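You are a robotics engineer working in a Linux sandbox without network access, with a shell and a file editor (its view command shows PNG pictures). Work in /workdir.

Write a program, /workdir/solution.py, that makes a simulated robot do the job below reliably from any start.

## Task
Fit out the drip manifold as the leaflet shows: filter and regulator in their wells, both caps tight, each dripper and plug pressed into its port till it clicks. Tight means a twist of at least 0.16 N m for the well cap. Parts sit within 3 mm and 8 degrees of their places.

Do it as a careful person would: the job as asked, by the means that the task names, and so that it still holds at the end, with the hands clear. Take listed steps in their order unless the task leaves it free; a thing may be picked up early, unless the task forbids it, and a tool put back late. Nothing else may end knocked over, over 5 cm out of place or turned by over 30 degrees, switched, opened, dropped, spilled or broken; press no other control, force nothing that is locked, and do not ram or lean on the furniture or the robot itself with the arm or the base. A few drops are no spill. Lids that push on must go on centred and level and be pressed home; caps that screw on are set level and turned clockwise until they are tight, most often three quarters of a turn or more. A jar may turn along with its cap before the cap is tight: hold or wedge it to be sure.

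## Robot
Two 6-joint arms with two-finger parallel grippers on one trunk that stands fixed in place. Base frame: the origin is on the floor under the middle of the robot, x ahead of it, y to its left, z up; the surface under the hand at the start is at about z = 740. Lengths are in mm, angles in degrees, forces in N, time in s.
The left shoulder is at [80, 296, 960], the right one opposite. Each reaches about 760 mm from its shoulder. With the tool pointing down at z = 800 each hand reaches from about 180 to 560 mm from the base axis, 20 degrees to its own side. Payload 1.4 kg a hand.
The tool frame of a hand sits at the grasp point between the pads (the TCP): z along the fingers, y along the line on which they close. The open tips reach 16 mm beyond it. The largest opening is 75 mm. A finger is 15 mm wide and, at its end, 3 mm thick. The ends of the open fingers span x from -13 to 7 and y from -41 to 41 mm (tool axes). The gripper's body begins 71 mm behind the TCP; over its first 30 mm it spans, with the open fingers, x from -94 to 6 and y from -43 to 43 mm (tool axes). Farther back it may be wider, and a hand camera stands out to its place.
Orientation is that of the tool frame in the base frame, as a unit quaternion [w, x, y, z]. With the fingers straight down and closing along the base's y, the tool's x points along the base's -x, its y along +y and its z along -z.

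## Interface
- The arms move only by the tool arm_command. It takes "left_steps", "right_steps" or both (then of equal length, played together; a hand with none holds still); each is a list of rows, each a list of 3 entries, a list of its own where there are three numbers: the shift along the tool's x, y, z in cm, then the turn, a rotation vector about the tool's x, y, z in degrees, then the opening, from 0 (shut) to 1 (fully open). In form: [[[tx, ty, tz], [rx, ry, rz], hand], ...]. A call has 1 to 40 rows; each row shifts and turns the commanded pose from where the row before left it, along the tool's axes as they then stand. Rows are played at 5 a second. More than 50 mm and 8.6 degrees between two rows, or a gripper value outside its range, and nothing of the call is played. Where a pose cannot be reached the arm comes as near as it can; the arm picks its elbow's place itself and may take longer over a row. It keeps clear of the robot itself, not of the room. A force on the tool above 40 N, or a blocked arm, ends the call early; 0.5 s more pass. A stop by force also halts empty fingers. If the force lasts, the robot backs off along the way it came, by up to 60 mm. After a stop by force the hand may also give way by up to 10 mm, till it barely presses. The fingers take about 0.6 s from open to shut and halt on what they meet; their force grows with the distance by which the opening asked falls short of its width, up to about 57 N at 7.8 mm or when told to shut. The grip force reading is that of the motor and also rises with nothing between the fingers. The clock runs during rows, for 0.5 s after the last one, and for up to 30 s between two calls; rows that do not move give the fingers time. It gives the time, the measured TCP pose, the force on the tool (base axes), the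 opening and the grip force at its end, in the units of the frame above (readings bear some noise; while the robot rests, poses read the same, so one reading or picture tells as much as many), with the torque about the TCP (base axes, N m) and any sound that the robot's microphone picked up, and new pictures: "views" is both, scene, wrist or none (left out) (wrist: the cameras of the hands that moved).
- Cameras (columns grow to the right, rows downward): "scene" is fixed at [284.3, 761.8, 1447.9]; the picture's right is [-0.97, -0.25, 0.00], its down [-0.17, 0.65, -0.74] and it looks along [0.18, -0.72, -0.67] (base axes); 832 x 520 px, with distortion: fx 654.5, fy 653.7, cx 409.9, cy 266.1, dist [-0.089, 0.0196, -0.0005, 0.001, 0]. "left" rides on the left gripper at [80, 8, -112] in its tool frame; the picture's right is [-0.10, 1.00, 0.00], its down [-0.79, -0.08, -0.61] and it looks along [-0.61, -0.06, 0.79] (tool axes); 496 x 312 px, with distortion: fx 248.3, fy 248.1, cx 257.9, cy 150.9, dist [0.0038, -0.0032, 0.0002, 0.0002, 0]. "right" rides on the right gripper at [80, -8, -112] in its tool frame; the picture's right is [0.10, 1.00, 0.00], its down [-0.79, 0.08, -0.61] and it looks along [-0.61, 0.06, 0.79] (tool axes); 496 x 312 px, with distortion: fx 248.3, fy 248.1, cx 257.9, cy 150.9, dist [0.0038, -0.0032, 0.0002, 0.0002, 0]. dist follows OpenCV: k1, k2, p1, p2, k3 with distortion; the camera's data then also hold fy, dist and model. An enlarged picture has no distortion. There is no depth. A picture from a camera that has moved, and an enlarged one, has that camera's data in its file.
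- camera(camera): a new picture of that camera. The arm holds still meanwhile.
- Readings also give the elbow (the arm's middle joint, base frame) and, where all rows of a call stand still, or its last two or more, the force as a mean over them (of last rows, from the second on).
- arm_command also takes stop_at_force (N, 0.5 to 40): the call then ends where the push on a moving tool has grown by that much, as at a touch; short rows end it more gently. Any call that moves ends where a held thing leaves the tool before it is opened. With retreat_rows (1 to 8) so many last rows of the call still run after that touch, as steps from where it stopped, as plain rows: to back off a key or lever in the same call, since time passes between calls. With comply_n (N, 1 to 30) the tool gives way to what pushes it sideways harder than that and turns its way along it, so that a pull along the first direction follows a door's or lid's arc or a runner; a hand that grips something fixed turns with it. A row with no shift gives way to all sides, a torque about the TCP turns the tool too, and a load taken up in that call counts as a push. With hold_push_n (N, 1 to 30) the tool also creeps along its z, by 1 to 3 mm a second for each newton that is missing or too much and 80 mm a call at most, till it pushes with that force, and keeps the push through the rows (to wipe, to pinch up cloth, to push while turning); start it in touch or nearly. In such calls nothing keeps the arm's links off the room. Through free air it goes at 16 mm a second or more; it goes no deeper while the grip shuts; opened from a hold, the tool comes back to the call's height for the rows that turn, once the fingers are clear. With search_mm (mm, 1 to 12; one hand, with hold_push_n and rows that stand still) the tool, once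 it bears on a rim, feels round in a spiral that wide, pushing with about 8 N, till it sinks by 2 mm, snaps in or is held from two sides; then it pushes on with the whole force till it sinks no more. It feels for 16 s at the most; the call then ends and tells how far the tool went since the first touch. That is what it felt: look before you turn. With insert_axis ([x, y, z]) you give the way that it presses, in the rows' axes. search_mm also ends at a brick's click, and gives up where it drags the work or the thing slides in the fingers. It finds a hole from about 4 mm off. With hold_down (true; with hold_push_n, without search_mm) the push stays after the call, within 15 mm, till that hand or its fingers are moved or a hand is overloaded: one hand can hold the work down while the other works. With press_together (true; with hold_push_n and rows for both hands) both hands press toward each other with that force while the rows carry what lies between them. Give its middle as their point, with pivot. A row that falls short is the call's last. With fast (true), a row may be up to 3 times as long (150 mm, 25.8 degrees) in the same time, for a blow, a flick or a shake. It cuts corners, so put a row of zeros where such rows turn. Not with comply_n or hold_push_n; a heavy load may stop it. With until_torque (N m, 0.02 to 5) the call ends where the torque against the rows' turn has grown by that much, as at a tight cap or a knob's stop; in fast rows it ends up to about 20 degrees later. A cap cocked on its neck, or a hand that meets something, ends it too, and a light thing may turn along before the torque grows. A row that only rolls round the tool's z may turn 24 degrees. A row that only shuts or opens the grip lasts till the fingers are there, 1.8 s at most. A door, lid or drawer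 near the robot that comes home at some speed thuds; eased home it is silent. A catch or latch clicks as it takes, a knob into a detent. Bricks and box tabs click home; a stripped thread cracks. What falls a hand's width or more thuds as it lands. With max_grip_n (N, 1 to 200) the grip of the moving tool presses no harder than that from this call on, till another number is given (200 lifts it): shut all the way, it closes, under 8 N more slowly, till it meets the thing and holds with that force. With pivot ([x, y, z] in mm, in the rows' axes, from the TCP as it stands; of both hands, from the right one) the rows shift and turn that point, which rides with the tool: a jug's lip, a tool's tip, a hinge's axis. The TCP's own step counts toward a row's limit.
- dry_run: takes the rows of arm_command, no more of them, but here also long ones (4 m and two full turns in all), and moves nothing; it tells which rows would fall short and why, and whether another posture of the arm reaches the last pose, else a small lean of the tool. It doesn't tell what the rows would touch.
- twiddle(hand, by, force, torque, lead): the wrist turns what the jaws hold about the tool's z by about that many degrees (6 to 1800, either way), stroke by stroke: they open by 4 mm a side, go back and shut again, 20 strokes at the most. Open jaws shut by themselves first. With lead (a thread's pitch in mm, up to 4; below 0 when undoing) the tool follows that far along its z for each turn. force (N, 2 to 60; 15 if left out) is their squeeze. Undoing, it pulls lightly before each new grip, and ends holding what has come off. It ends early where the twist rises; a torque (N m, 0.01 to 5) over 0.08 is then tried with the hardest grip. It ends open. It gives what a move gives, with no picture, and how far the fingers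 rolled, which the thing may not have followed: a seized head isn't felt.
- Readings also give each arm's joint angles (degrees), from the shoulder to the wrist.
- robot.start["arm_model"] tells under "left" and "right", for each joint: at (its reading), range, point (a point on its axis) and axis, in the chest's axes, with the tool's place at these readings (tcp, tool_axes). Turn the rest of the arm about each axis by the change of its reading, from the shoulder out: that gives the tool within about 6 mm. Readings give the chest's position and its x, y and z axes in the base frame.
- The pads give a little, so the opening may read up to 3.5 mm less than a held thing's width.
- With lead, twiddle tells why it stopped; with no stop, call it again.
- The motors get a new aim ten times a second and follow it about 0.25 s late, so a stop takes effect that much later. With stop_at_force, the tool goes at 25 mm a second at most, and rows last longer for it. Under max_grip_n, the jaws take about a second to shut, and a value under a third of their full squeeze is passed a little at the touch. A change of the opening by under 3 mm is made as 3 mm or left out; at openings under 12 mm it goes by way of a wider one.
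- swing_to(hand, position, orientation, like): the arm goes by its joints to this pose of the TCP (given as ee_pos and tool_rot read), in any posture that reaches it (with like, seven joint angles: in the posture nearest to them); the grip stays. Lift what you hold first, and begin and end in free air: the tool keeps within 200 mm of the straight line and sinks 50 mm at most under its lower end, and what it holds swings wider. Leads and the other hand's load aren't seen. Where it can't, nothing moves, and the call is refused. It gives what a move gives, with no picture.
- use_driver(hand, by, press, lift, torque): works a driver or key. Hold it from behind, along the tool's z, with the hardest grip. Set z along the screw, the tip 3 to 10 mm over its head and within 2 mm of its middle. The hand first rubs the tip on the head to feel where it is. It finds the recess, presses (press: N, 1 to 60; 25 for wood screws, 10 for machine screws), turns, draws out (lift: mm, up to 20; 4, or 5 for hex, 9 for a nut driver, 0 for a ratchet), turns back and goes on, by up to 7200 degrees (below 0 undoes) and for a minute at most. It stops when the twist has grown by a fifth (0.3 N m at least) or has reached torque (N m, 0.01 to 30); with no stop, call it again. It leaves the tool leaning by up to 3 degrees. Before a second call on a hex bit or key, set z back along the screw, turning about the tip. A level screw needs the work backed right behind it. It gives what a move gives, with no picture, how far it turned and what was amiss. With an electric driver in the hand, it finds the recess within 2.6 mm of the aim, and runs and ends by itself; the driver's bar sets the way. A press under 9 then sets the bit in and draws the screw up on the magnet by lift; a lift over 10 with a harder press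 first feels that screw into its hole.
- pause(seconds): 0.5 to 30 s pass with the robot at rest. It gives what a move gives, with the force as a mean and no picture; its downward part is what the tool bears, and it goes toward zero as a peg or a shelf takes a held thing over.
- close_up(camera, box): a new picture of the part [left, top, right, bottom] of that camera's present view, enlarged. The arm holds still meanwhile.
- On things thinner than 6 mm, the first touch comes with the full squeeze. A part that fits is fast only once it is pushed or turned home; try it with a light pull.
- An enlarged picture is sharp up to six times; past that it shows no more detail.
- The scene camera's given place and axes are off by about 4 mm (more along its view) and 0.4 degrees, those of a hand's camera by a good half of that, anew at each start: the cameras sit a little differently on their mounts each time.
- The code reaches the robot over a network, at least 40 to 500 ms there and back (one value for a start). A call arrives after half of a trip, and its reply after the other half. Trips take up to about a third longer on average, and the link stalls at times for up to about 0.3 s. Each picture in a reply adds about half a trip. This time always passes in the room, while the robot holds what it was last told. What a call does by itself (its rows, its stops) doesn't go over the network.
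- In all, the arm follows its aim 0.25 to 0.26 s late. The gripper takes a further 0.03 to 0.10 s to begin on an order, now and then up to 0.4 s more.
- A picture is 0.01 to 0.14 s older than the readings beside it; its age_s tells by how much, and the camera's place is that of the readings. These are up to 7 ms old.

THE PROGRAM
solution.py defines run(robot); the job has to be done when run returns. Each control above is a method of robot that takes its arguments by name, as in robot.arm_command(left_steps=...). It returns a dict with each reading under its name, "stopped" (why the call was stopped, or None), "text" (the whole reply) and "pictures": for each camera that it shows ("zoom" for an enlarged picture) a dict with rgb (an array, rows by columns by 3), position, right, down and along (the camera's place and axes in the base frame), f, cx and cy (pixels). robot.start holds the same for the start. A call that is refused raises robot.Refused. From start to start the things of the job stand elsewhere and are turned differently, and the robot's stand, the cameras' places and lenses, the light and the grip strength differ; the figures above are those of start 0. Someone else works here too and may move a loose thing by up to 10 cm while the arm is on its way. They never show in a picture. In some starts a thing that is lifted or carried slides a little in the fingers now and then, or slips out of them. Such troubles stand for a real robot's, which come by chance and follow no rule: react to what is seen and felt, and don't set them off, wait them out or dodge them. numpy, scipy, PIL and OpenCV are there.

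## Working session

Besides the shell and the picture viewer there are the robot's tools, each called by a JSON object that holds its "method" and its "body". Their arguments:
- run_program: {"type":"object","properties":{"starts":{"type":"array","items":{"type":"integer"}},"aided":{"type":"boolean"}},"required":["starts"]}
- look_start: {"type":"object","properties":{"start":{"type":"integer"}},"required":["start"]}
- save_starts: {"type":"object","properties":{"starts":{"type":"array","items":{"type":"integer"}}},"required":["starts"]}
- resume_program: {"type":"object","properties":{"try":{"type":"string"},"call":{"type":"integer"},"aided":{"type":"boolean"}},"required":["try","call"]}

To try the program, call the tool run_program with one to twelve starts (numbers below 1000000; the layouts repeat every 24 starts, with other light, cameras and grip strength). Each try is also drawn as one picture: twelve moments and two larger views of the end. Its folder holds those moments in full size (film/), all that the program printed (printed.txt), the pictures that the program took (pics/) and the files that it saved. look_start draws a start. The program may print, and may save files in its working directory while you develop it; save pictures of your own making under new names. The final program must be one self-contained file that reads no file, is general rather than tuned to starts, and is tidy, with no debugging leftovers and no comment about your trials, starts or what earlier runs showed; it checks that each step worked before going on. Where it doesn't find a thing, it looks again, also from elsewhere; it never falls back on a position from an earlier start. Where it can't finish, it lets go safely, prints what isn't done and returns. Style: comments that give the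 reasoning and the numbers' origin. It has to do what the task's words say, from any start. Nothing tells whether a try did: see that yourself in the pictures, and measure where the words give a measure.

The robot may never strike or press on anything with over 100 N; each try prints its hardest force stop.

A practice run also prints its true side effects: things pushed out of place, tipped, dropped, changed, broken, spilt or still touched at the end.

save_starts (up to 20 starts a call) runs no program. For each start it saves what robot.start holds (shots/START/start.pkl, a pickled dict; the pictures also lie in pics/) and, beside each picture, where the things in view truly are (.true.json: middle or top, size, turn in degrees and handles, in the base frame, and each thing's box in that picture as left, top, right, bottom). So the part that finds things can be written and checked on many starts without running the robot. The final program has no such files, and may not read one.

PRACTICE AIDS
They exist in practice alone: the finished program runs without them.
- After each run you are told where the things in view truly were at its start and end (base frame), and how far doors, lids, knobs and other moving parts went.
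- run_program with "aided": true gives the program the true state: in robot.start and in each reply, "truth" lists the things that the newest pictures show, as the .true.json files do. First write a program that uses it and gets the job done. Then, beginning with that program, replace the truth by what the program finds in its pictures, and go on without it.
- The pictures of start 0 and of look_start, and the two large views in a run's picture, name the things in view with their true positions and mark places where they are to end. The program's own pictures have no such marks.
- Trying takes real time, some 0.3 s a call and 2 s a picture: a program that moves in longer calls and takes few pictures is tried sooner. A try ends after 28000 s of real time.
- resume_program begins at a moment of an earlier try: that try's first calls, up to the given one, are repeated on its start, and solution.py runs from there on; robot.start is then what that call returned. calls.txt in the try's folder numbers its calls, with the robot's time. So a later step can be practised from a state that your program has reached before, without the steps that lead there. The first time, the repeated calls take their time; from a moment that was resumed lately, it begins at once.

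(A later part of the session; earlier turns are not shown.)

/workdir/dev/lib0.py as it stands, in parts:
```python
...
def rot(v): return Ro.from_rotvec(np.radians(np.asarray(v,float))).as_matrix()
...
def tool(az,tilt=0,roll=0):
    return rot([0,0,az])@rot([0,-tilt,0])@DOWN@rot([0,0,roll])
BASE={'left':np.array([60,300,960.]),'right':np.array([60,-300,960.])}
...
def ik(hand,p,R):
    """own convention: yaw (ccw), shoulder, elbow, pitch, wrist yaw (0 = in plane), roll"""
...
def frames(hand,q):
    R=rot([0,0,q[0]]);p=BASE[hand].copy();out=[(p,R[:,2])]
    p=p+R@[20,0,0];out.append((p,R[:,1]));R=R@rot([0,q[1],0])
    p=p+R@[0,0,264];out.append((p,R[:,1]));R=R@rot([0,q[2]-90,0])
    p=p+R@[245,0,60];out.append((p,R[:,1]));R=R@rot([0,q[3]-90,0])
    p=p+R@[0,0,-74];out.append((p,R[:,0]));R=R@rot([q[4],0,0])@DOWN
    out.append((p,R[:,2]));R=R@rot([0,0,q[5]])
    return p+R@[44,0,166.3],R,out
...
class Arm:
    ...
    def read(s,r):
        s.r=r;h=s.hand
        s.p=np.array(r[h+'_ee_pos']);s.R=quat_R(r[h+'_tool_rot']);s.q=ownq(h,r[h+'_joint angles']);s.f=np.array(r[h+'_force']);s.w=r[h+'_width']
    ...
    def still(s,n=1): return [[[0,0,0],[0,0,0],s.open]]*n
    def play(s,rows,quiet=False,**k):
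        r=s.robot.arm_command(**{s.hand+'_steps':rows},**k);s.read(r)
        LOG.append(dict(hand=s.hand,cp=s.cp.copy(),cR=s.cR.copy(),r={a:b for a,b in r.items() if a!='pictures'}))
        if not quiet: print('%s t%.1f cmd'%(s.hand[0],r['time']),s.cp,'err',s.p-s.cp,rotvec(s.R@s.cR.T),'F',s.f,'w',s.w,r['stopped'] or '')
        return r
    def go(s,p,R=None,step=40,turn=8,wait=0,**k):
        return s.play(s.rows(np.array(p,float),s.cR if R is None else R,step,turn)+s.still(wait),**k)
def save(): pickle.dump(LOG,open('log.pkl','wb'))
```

```bash
cd /workdir; cat >> dev/lib0.py <<'EOF'
PICS=[]
def snap(robot,cam,box=None,arm=None,tag=''):
    if box is None: r=robot.camera(camera=cam);p=r['pictures'][cam]
    else: r=robot.close_up(camera=cam,box=[int(b) for b in box]);p=r['pictures']['zoom']
    d=dict(p);d['cam']=cam;d['tag']=tag
    if arm is not None: d.update(p=arm.p,R=arm.R,q=arm.q,w=arm.w,cp=arm.cp.copy(),cR=arm.cR.copy())
    d['truth']=r.get('truth')
    PICS.append(d);return d
def savepics(): pickle.dump(PICS,open('pics.pkl','wb'))
def proj(p,X):
    d=np.atleast_2d(X)-p['position'];z=d@p['along'];x=d@p['right']/z;y=d@p['down']/z
    if 'dist' in p:
        k=p['dist'];r=x*x+y*y;g=1+k[0]*r+k[1]*r*r
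        x,y=x*g+2*k[2]*x*y+k[3]*(r+2*x*x),y*g+k[2]*(r+2*y*y)+2*k[3]*x*y
    return np.c_[p['cx']+p['f']*x,p['cy']+p.get('fy',p['f'])*y]
def zoom_at(robot,cam,pic,X,w,**k):
    u=proj(pic,X)[0];H,W=pic['rgb'].shape[:2];h=w*H/W
    l=np.clip(u[0]-w/2,0,W-w);t=np.clip(u[1]-h/2,0,H-h)
    return snap(robot,cam,[l,t,l+w,t+h],**k)
EOF
cat > dev/e2.py <<'EOF'
def run(robot):
    a=Arm(robot,'right');l=Arm(robot,'left')
    sc=robot.start['pictures']['scene']
    l.go([330,420,900],tool(0),wait=2)
    zoom_at(robot,'scene',sc,l.p+[20,0,70],300,arm=l,tag='grip')
    l.go([330,420,900],tool(0)@rot([-50,0,0]),wait=2)
    zoom_at(robot,'scene',sc,l.p-l.R@[10,0,70],300,arm=l,tag='grip')
    l.open=0.3
    l.play(l.still(4))
    zoom_at(robot,'scene',sc,l.p-l.R@[10,0,70],300,arm=l,tag='grip')
    zoom_at(robot,'scene',sc,l.p-l.R@[20,0,25],140,arm=l,tag='grip')
    l.go([330,420,900],tool(90,-40),wait=2)
    zoom_at(robot,'scene',sc,l.p-l.R@[10,0,70],300,arm=l,tag='grip')
    l.go([330,420,900],tool(-90,40),wait=2)
    zoom_at(robot,'scene',sc,l.p-l.R@[10,0,70],300,arm=l,tag='grip')
    l.go([200,520,1000],tool(0),wait=2)
    for p,R in [([400,-50,950],tool(20)),([440,0,900],tool(30)),([440,0,860],tool(30)),([440,0,860],tool(0)),([440,0,860],tool(70)),([440,0,860],tool(30,25)),([440,0,860],tool(30,50)),([440,0,860],tool(30,-15)),([380,0,860],tool(30)),([480,-60,860],tool(90)),([500,-60,860],tool(90,30)),([420,50,860],tool(0,30)),([440,0,900],tool(30))]:
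        a.go(p,R,wait=2)
        d=snap(robot,'right',[0,0,496,312],arm=a,tag='man');print(d['rgb'].shape,d['f'],d['cx'],d['cy'],a.q)
    a.go([284,-423,980],tool(0))
    for X in ([480,0,780],[480,100,780],[480,200,780],[490,-180,760]):
        zoom_at(robot,'scene',sc,np.array(X),140,tag='sman')
    save();savepics()
EOF
cat dev/lib0.py dev/e2.py > solution.py
```

```text
(no output)
```

{"method": "run_program", "body": {"starts": [0], "aided": true}}

```text
start 0: the program ran to its end; ended at 54 s after 43 calls; force stops 0; side effects: none; picture: runs/005_start0/film.png
truly, at the start (base frame, mm): mesh filter middle [575.0, 145.0, 767.0], turned -97.0 degrees; pressure regulator middle [356.0, 163.0, 767.0], turned 32.0 degrees; well cap middle [468.0, 322.0, 756.0], turned -89.0 degrees; well cap middle [294.0, 281.0, 756.0], turned -178.0 degrees; red dripper middle [347.0, 9.0, 751.0], turned -76.0 degrees; blue dripper middle [361.0, 77.0, 751.0], turned 53.0 degrees; blanking plug middle [398.0, -41.0, 749.0], turned -164.0 degrees; green dripper middle [349.0, -55.0, 751.0], turned 92.0 degrees; green dripper middle [640.0, -232.0, 751.0], turned 83.0 degrees; blanking plug middle [534.0, -101.0, 749.0], turned 73.0 degrees; red dripper middle [543.0, -279.0, 751.0], turned 90.0 degrees; blue dripper middle [623.0, -17.0, 751.0], turned -165.0 degrees; dripper block middle [490.0, -180.0, 749.0], turned -90.0 degrees
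truly, at the end (base frame, mm): mesh filter middle [575.0, 145.0, 767.0], turned -97.0 degrees; pressure regulator middle [356.0, 163.0, 767.0], turned 32.0 degrees; well cap middle [468.0, 322.0, 756.0], turned -89.0 degrees; well cap middle [294.0, 281.0, 756.0], turned -178.0 degrees; red dripper middle [347.0, 9.0, 751.0], turned -76.0 degrees; blue dripper middle [361.0, 77.0, 751.0], turned 53.0 degrees; blanking plug middle [398.0, -41.0, 749.0], turned -164.0 degrees; green dripper middle [349.0, -55.0, 751.0], turned 92.0 degrees; green dripper middle [640.0, -232.0, 751.0], turned 83.0 degrees; blanking plug middle [534.0, -101.0, 749.0], turned 73.0 degrees; red dripper middle [543.0, -279.0, 751.0], turned 90.0 degrees; blue dripper middle [623.0, -17.0, 751.0], turned -165.0 degrees
9] [ 2.03 -1.25 -1.53] F [1.1 0.6 0.8] w 22.3 
l t16.4 cmd [330. 420. 900.] err [-0.4  2.4 -5.2] [ 0.53 11.62 12.91] F [4.8 3.  0. ] w 22.3 
l t19.8 cmd [ 200.  520. 1000.] err [ 12.9 -33.3   3. ] [-3.33  6.77  4.13] F [ 0.9 -0.7 -2.5] w 22.3 
r t22.8 cmd [400. -50. 950.] err [-0.8 -1.3  3.8] [ 0.76 -1.03  0.73] F [-8.1 -5.1 -2.8] w 75.1 
(312, 496, 3) 247.4 257.4 150.7 [34.8 46.4 45.3 87.   0.1 14.1]
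r t23.8 cmd [440.   0. 900.] err [-37.8 -48.1  48.2] [ 0.71 -0.88 -9.13] F [-7.3 -5.6 -3.8] w 75.1 
(312, 496, 3) 247.4 257.4 150.7 [34.9 47.9 43.8 87.1 -0.  14. ]
r t25.2 cmd [440.   0. 860.] err [-36.3 -46.7  46.3] [ 0.34 -0.38 -9.02] F [3.3 2.7 1.5] w 75.1 
(312, 496, 3) 247.4 257.4 150.7 [34.9 47.8 53.8 77.9 -0.  14. ]
r t27.2 cmd [440.   0. 860.] err [-40.7 -45.4  32.5] [-1.03  1.61 -7.57] F [6.1 3.5 0.4] w 75.1 
(312, 496, 3) 247.4 257.4 150.7 [33.  46.8 59.  76.   0.1 40.6]
r t30.2 cmd [440.   0. 860.] err [-33.2 -46.   48.6] [  0.91  -0.9  -10.25] F [2.3 1.3 1.3] w 75.1 
(312, 496, 3) 247.4 257.4 150.7 [ 38.3  47.   54.5  77.2   0.1 -21.4]
r t32.6 cmd [440.   0. 860.] err [-39.6 -43.7  35.9] [-0.52  1.35 -7.47] F [5.  3.4 0.7] w 75.1 
(312, 496, 3) 247.4 257.4 150.7 [37.9 24.4 94.6 38.3 -5.9 14.2]
r t34.8 cmd [440.   0. 860.] err [-37.2 -45.3  36.6] [-0.01  1.64 -9.08] F [ 3.9  3.  -0.2] w 75.1 
(312, 496, 3) 247.4 257.4 150.7 [ 40.8   9.9 124.8  -1.6 -14.4  14. ]
r t37.6 cmd [440.   0. 860.] err [-38.1 -45.6  47.1] [  4.42 -10.42  -9.04] F [-7.  -4.7 -2.2] w 75.1 
(312, 496, 3) 247.4 257.4 150.7 [35.1 54.1 43.1 86.6  0.4 14.2]
r t39.3 cmd [380.   0. 860.] err [-38.8 -36.1  30.7] [ 4.39 -7.5  -7.77] F [4.1 4.  0.9] w 75.1 
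(312, 496, 3) 247.4 257.4 150.7 [42.  28.5 88.3 54.9 -2.3 19.6]
r t42.1 cmd [480. -60. 860.] err [-49.5 -50.8  46.8] [ 4.63 -9.83 -9.51] F [-5.5 -2.5 -2.8] w 75.1 
(312, 496, 3) 247.4 257.4 150.7 [ 32.5  29.5  84.   55.8  -2.2 -48.2]
r t44.1 cmd [500. -60. 860.] err [-49.4 -56.6  37.2] [ 2.94 -7.3  -9.44] F [6.8 2.1 0.4] w 75.1 
(312, 496, 3) 247.4 257.4 150.7 [ 20.1  21.3 100.8  34.2  25.4 -56.9]
r t47.8 cmd [420.  50. 860.] err [-31.6 -44.6  46.7] [ 5.37 -8.67 -8.07] F [-4.1 -6.2 -1.3] w 75.1 
(312, 496, 3) 247.4 257.4 150.7 [ 49.1  22.2  98.9  31.3 -28.3  51.7]
r t50.2 cmd [440.   0. 900.] err [-45.5 -49.   45.4] [ 4.68 -9.93 -9.95] F [-6.4 -3.9 -3.4] w 75.1 
(312, 496, 3) 247.4 257.4 150.7 [36.4 33.  68.9 67.6 -3.1 16.1]
r t53.4 cmd [ 284. -423.  980.] err [-118.5  -21.9  -23.1] [  3.45  -7.93 -11.26] F [-1.3  1.1 -2.7] w 75.1
```

```bash
cd /workdir; cat > dev/mont.py <<'EOF'
import cv2,numpy as np,sys,glob
def mont(ims,out,cols=2,w=None,labels=None):
    w=w or ims[0].shape[1];h=int(round(w*ims[0].shape[0]/ims[0].shape[1]))
    ims=[cv2.resize(i,(w,h),interpolation=cv2.INTER_AREA if i.shape[1]>w else cv2.INTER_CUBIC) for i in ims]
    if labels:
        for i,t in zip(ims,labels): cv2.putText(i,str(t),(4,16),0,0.5,(255,0,255),1,cv2.LINE_AA)
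    while len(ims)%cols: ims.append(np.zeros_like(ims[0]))
    cv2.imwrite(out,np.vstack([np.hstack(ims[r:r+cols]) for r in range(0,len(ims),cols)]))
if __name__=='__main__':
    mont([cv2.imread(f) for f in sys.argv[4:]],sys.argv[1],int(sys.argv[2]),int(sys.argv[3]),[f.split('/')[-1][:-4] for f in sys.argv[4:]])
EOF
R=$(ls -d runs/* | tail -1); ls $R; python3 dev/mont.py v/a.jpg 2 700 $(ls $R/pics/*zoom.png | head -6);python3 dev/mont.py v/b.jpg 2 700 $(ls $R/pics/*zoom.png | sed -n '8p;9p;12p;13p')
```

```text
calls.txt
film
film.png
log.pkl
pics
pics.pkl
printed.txt
solution.py
```

View /workdir/v/a.jpg

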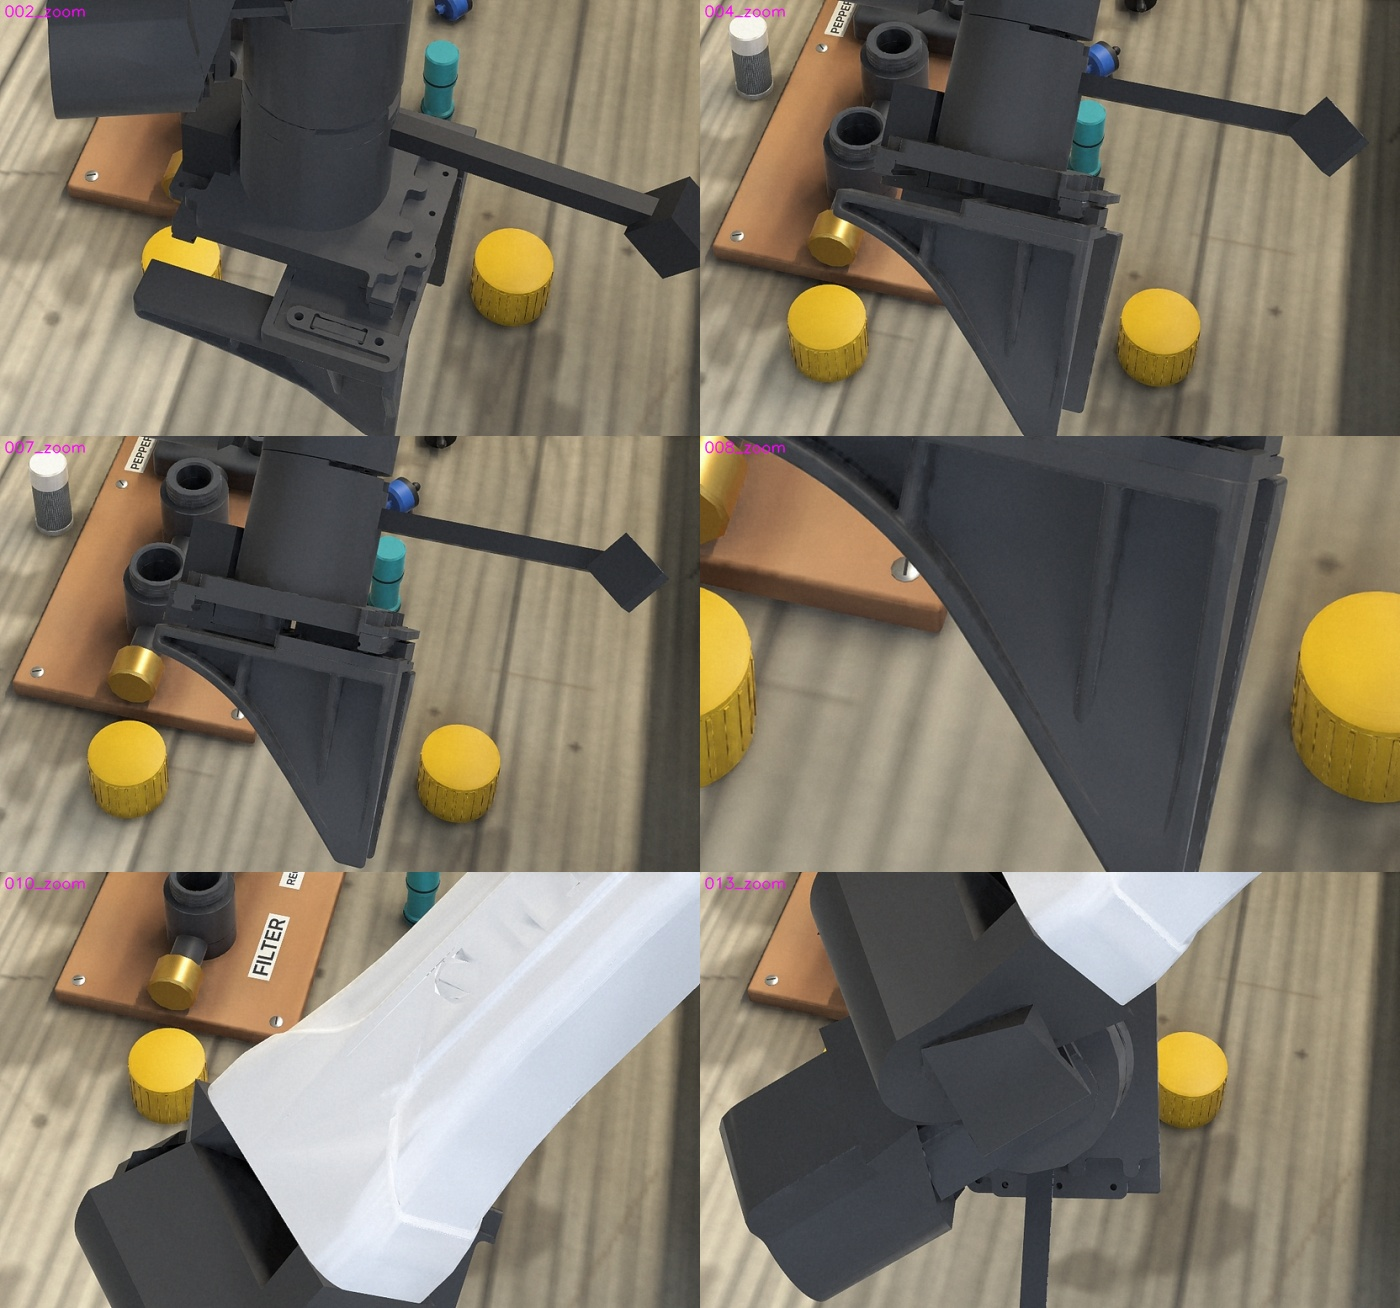

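View /workdir/v/b.jpg

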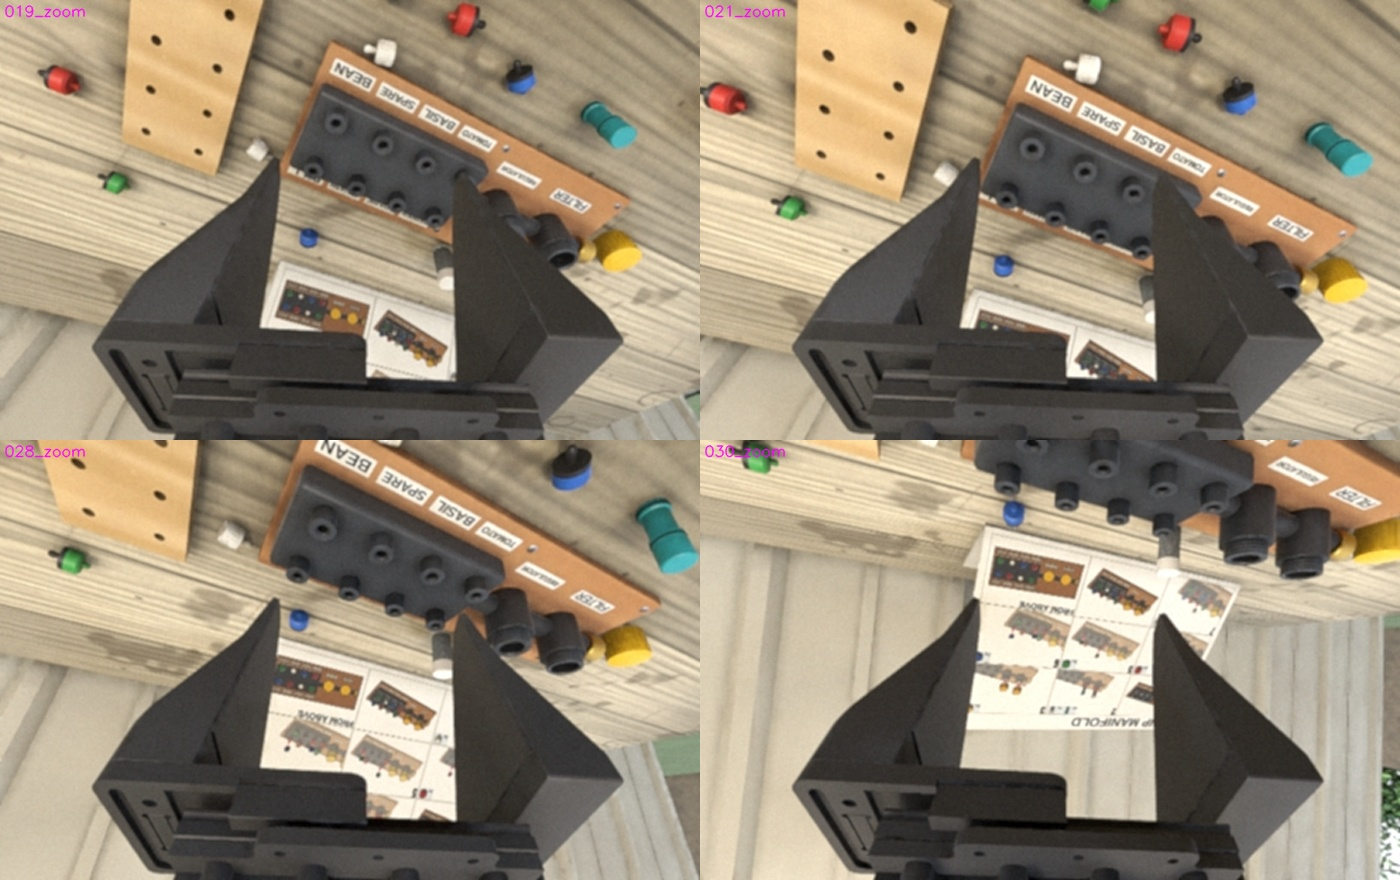

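```bash
cd /workdir; R=$(ls -d runs/* | tail -1); head -7 $R/printed.txt; python3 -c "
import pickle
L=pickle.load(open('$R/log.pkl','rb'))
std=set(L[0]['r'])
for l in L:
    ex={k:v for k,v in l['r'].items() if k not in std and 'joints allow' not in k}
    t=[x for x in l['r']['text'].split('\n') if not x.startswith(('left_','right_','chest','time')) and 'joints allow' not in x]
    if t: print(l['r']['time'],t, list(ex))
"
```

```text
l t2.2 cmd [330. 420. 900.] err [0.8 1.8 7.2] [ 1.15 -0.46  0.57] F [1.3 0.4 2. ] w 75.1 
l t4.8 cmd [330. 420. 900.] err [ 0.7 -0.3  4.1] [-1.33 -0.31 -0.15] F [0.2 0.2 2.5] w 75.1 
l t6.8 cmd [330. 420. 900.] err [ 1.  -0.3  4.2] [-1.23 -0.46 -0.09] F [-0.2  0.4  1.9] w 22.3 
l t11.2 cmd [330. 420. 900.] err [1.5 4.5 2.9] [ 2.03 -1.25 -1.53] F [1.1 0.6 0.8] w 22.3 
l t16.4 cmd [330. 420. 900.] err [-0.4  2.4 -5.2] [ 0.53 11.62 12.91] F [4.8 3.  0. ] w 22.3 
l t19.8 cmd [ 200.  520. 1000.] err [ 12.9 -33.3   3. ] [-3.33  6.77  4.13] F [ 0.9 -0.7 -2.5] w 22.3 
r t22.8 cmd [400. -50. 950.] err [-0.8 -1.3  3.8] [ 0.76 -1.03  0.73] F [-8.1 -5.1 -2.8] w 75.1 
16.4 ['left hand out of reach, approached as far as the arm can: row 22 (row 22: joint 6 at its end (1 is at the shoulder); short by 2.0 mm and 6.0 degrees)'] ['left hand out of reach, approached as far as the arm can']
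19.8 ['left hand out of reach, approached as far as the arm can: row 13 (row 13: joint 4 at its end (1 is at the shoulder); short by 13.0 mm and 6.0 degrees)'] ['left hand out of reach, approached as far as the arm can']
23.8 ['right hand out of reach, approached as far as the arm can: row 1 (row 1: joint 4 at its end (1 is at the shoulder); short by 19.0 mm and 2.0 degrees)'] ['right hand out of reach, approached as far as the arm can']
37.6 ['right hand out of reach, approached as far as the arm can: row 9 (row 9: joint 4 at its end (1 is at the shoulder); short by 1.0 mm and 7.0 degrees)'] ['right hand out of reach, approached as far as the arm can']
```

```bash
cd /workdir
R=runs/005_start0; python3 dev/mont.py v/a.jpg 2 832 $(ls $R/pics/*zoom.png | tail -4)
```

```text
(no output)
```

View /workdir/v/a.jpg

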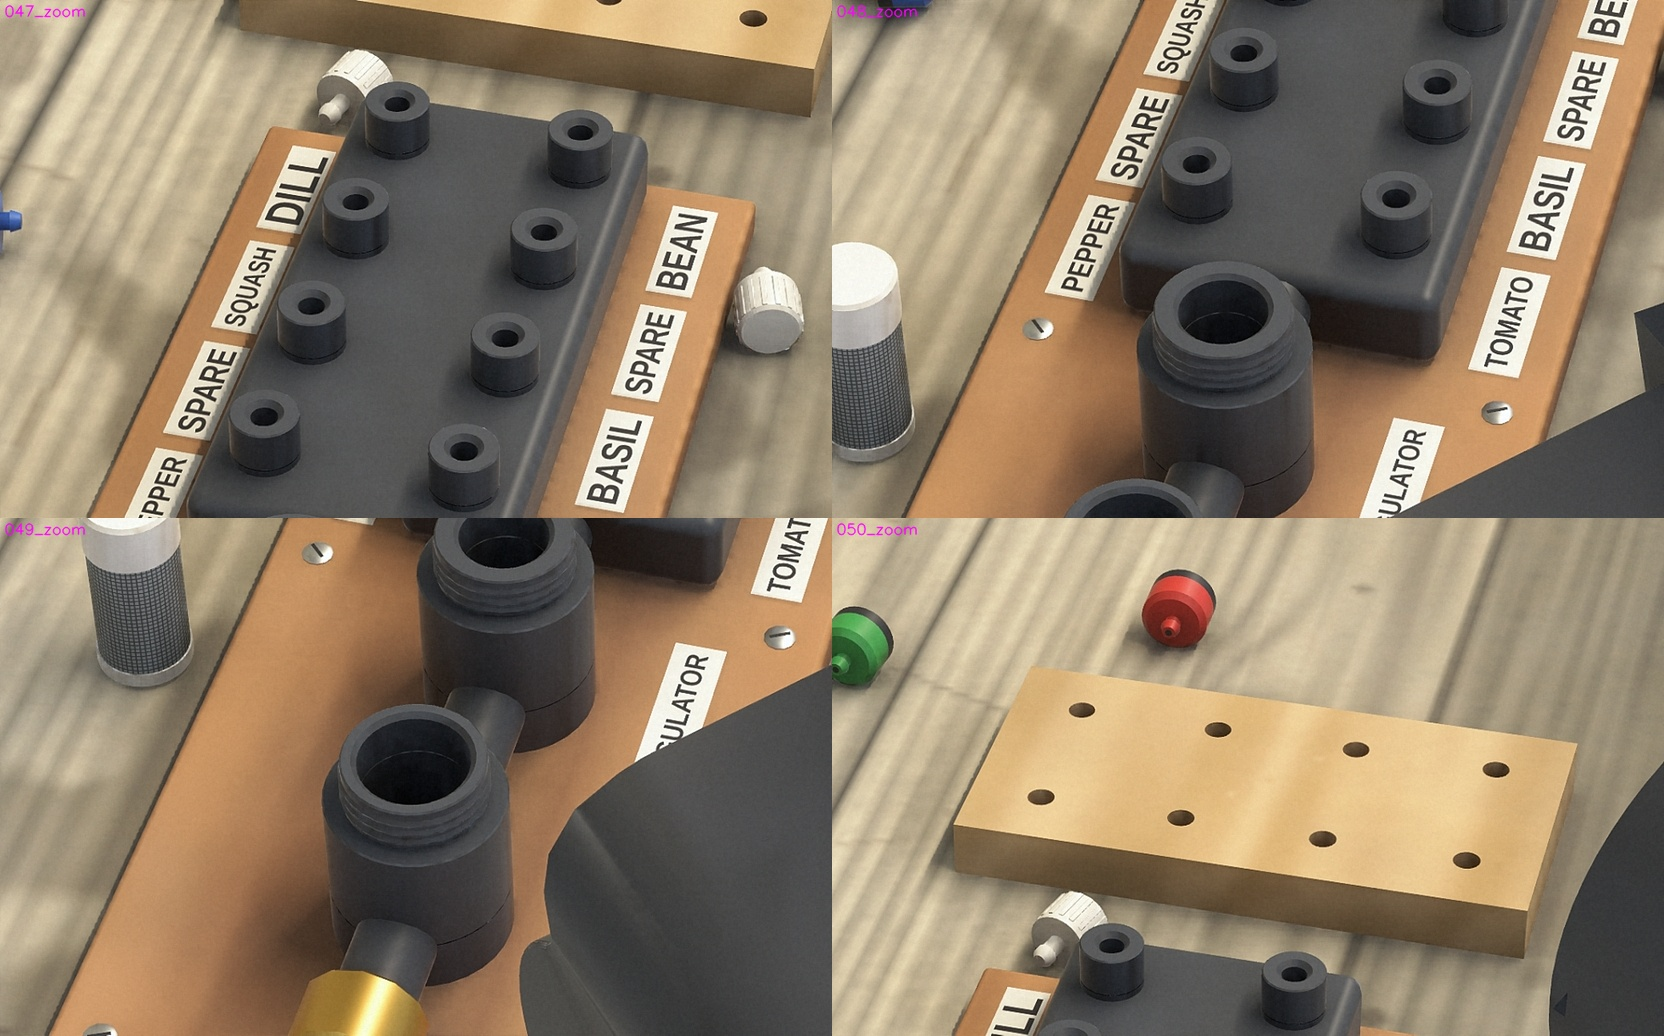

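```bash
cd /workdir; cat > dev/g1.py <<'EOF'
exec(open('dev/lib0.py').read())
import json
from scipy.optimize import least_squares
def cam(f):
    d=json.load(open(f));return {k:(np.array(v) if isinstance(v,list) else v) for k,v in d.items()}
A={i:cam(f'runs/005_start0/pics/{i:03d}_zoom.json') for i in (47,48,49,50)}
B={i:cam(f'runs/003_start4/pics/{i:03d}_zoom.json') for i in (10,11,12)}
# world = block frame with axes as base in start 0
def tow(c,o,yaw):
    R=rot([0,0,-yaw]);c['position']=R@(c['position']-o)
    for k in('right','down','along'):c[k]=R@c[k]
for c in A.values(): tow(c,np.array([490,-180,740.]),0)
for c in B.values(): tow(c,np.array([255,-509,740.]),-45)
C={**A,**B}
obs={
'b1':[(50,199,148),(12,361,158)],'b2':[(50,745,225),(12,735,248)],'b3':[(50,122,306),(12,272,256)],'b4':[(50,696,394),(12,665,354)],'b5':[(50,692,440),(12,662,388)],
'f3':[(47,397,101),(11,434,32)],'f2':[(47,355,198),(11,377,100)],'f1':[(47,311,303),(11,317,171)],'f0':[(47,264,414),(11,253,246)],
'n3':[(47,581,130),(11,572,69)],'n2':[(47,544,229),(11,519,138)],'n1':[(47,505,335),(11,462,212)],'n0':[(47,464,448),(11,402,290)],
'wF':[(49,408,238),(10,409,125)],'wR':[(48,392,311),(11,225,351)],
's1':[(48,207,328),(11,117,366)],'s2':[(48,665,412),(11,457,473)],
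'c1':[(47,271,127),(11,352,53)],'c2':[(47,754,201),(11,721,147)],
'bean1':[(47,674,207),(11,655,145)],'bean2':[(47,717,213),(11,688,153)],'bean3':[(47,690,297),(11,642,212)],'bean4':[(47,646,290),(11,608,203)],
'tom1':[(48,670,268),(11,498,367)],'tom2':[(48,718,275),(11,534,377)],'tom3':[(48,685,378),(11,478,449)],'tom4':[(48,636,369),(11,442,439)],
'reg1':[(49,678,125),(10,658,93)],'reg2':[(49,726,134),(10,694,103)],
}
known={'b1':[88,-44,18],'b2':[-88,-44,18],'b3':[88,44,18],'b4':[-88,44,18],'b5':[-88,44,0]}
names=[n for n in obs if n not in known]
def adj(c,x):
    c=dict(c);R=rot(x[:3]);c['position']=c['position']+x[3:]
    for k in('right','down','along'):c[k]=R@c[k]
    return c
def res(x):
    P={**known,**dict(zip(names,x[12:].reshape(-1,3)))};r=[x[:3]/.4,x[3:6]/4,x[6:9]/.4,x[9:12]/4]
    for n,o in obs.items():
        for i,u,v in o: r.append(proj(adj(C[i],x[:6] if i>40 else x[6:12]),P[n])[0]-[u,v])
    return np.concatenate(r)
s=least_squares(res,np.r_[np.zeros(12),np.tile([0,200,20.],len(names))]);print(s.x[:12],np.std(s.fun))
for n,p in zip(names,s.x[12:].reshape(-1,3)):print(n,p)
def bp(i,u,v,z):
    c=adj(C[i],s.x[:6] if i>40 else s.x[6:12]);d=c['along']+c['right']*(u-c['cx'])/c['f']+c['down']*(v-c['cy'])/c['f']
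    return c['position']+d*(z-c['position'][2])/d[2]
for n,a in dict(c3=(10,131,308,10),c4=(10,535,457,10),c4b=(10,535,477,0),fil1=(10,561,231,10),fil2=(10,599,244,10),fil3=(10,522,348,10),fil4=(10,483,334,10),reg3=(10,623,198,10),reg4=(10,587,186,10),dill1=(47,292,146,10),dill4=(47,258,225,10),dill3=(47,300,233,10),pep=(48,213,293,10),body1=(48,603,362,10),body2=(48,292,308,10),s3=(10,176,297,10),s4=(10,512,419,10),h1=(50,250,192,18),h2=(50,634,342,18)).items():print(n,bp(*a))
EOF
python3 dev/g1.py
```

```text
[ 0.04 -0.21 -0.02  4.06  0.53 -1.41  0.09 -0.25 -0.38 -0.74  2.9  -0.62] 0.4685070968709773
f3 [ 16.27 128.51  50.14]
f2 [ 16.61 172.18  49.87]
f1 [ 16.22 217.39  50.75]
f0 [ 15.87 262.52  51.89]
n3 [-36.15 129.61  50.7 ]
n2 [-35.7  172.58  50.08]
n1 [-35.58 216.84  50.21]
n0 [-35.67 261.22  50.61]
wF [ -8.51 400.45  68.38]
wR [-10.3  327.94  67.83]
s1 [ 49.04 295.59  16.23]
s2 [-69.9  294.72  14.83]
c1 [ 60.56 104.93  14.16]
c2 [-81.39 102.62  13.31]
bean1 [-59.81 110.27  12.81]
bean2 [-72.23 110.48  13.29]
bean3 [-73.   154.23  18.53]
bean4 [-60.76 154.58  18.75]
tom1 [-59.23 241.26  12.03]
tom2 [-71.97 241.52  12.68]
tom3 [-72.84 285.61  18.47]
tom4 [-59.91 283.95  16.65]
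reg1 [-47.04 307.33  19.63]
reg2 [-58.23 303.14  15.34]
c3 [ 64.39 457.92  10.  ]
c4 [-80.43 458.71  10.  ]
c4b [-79.58 458.16   0.  ]
fil1 [-43.06 370.95  10.  ]
fil2 [-56.99 371.09  10.  ]
fil3 [-55.97 421.51  10.  ]
fil4 [-42.07 421.38  10.  ]
reg3 [-54.46 348.87  10.  ]
reg4 [-41.08 348.76  10.  ]
dill1 [ 53.82 106.76  10.  ]
dill4 [ 53.41 143.56  10.  ]
dill3 [ 40.92 144.06  10.  ]
pep [ 53.73 277.35  10.  ]
body1 [-49.84 276.93  10.  ]
body2 [ 32.32 277.62  10.  ]
s3 [ 54.15 447.97  10.  ]
s4 [-67.04 448.41  10.  ]
h1 [ 66.04 -24.1   18.  ]
h2 [-65.71  23.87  18.  ]
```

```bash
cd /workdir; cat >> dev/lib0.py <<'EOF'
LO=np.array([-140,-88,2,-88,-88,-118.]);HI=np.array([140,118,175,88,88,118.])
def ok(q,m=4): return q is not None and (q>LO+m).all() and (q<HI-m).all() and q[2]>25
def jrows(a,q,step=5):
    q0=ik(a.hand,a.cp,a.cR);n=int(max(1,np.ceil(np.abs(q-q0).max()/step)));rows=[]
    for i in range(1,n+1):
        p,R,_=frames(a.hand,q0+(q-q0)*i/n);rows+=a.rows(p,R,45,8.3)
    return rows
def jgo(a,p,R,wait=2,**k):
    q=ik(a.hand,np.array(p,float),R)
    if not ok(q): return None
    rows=jrows(a,q)+a.still(wait)
    for i in range(0,len(rows),40): r=a.play(rows[i:i+40],**k)
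    return r
EOF
cat > dev/e3.py <<'EOF'
def run(robot):
    A={h:Arm(robot,h) for h in ('left','right')}
    sc=robot.start['pictures']['scene']
    b=[t for t in robot.start['truth'] if t['name']=='dripper block'][0]
    Rw=rot([0,0,b['yaw']+90]);o=np.array(b['centre'])-[0,0,9]
    W=lambda X:o+Rw@np.array(X,float)
    def park(h):
        s=1 if h=='left' else -1
        jgo(A[h],BASE[h]+rot([0,0,s*55])@[250,0,0],tool(s*55),quiet=True)
    park('left');park('right')
    snap(robot,'scene',tag='scene')
    for X in ([-10,150,30],[-10,240,30],[-10,330,30],[-10,420,30],[0,0,10]):
        zoom_at(robot,'scene',sc,W(X),150,tag='sman')
    rng=np.random.default_rng(0)
    for h in A:
        a=A[h];n=0
        while n<22:
            X=W([-10,rng.uniform(170,380),30]);d=X-BASE[h];az=np.degrees(np.arctan2(d[1],d[0]))
            R=tool(az+rng.uniform(-70,70),rng.uniform(-25,45))@rot([rng.uniform(-15,15),0,0])
            look=R@rot([0,12,0])@[-.61,0,.79]
            p=X-look*rng.uniform(190,330)-R@[80,0,-112]
            if p[2]<870 or (p-o)@Rw[:,0]>60: continue
            q=ik(h,p,R)
            if not ok(q): continue
            q0=ik(h,a.cp,a.cR)
            if min(frames(h,q0+(q-q0)*t)[0][2] for t in np.linspace(0,1,20))<860: continue
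            jgo(a,p,R);n+=1
            snap(robot,h,[0,0,496,312],arm=a,tag='man')
            if n%3==0: snap(robot,h,[150,10,350,136],arm=a,tag='manz')
        park(h)
    save();savepics()
EOF
cat dev/lib0.py dev/e3.py > solution.py
```

```text
(no output)
```

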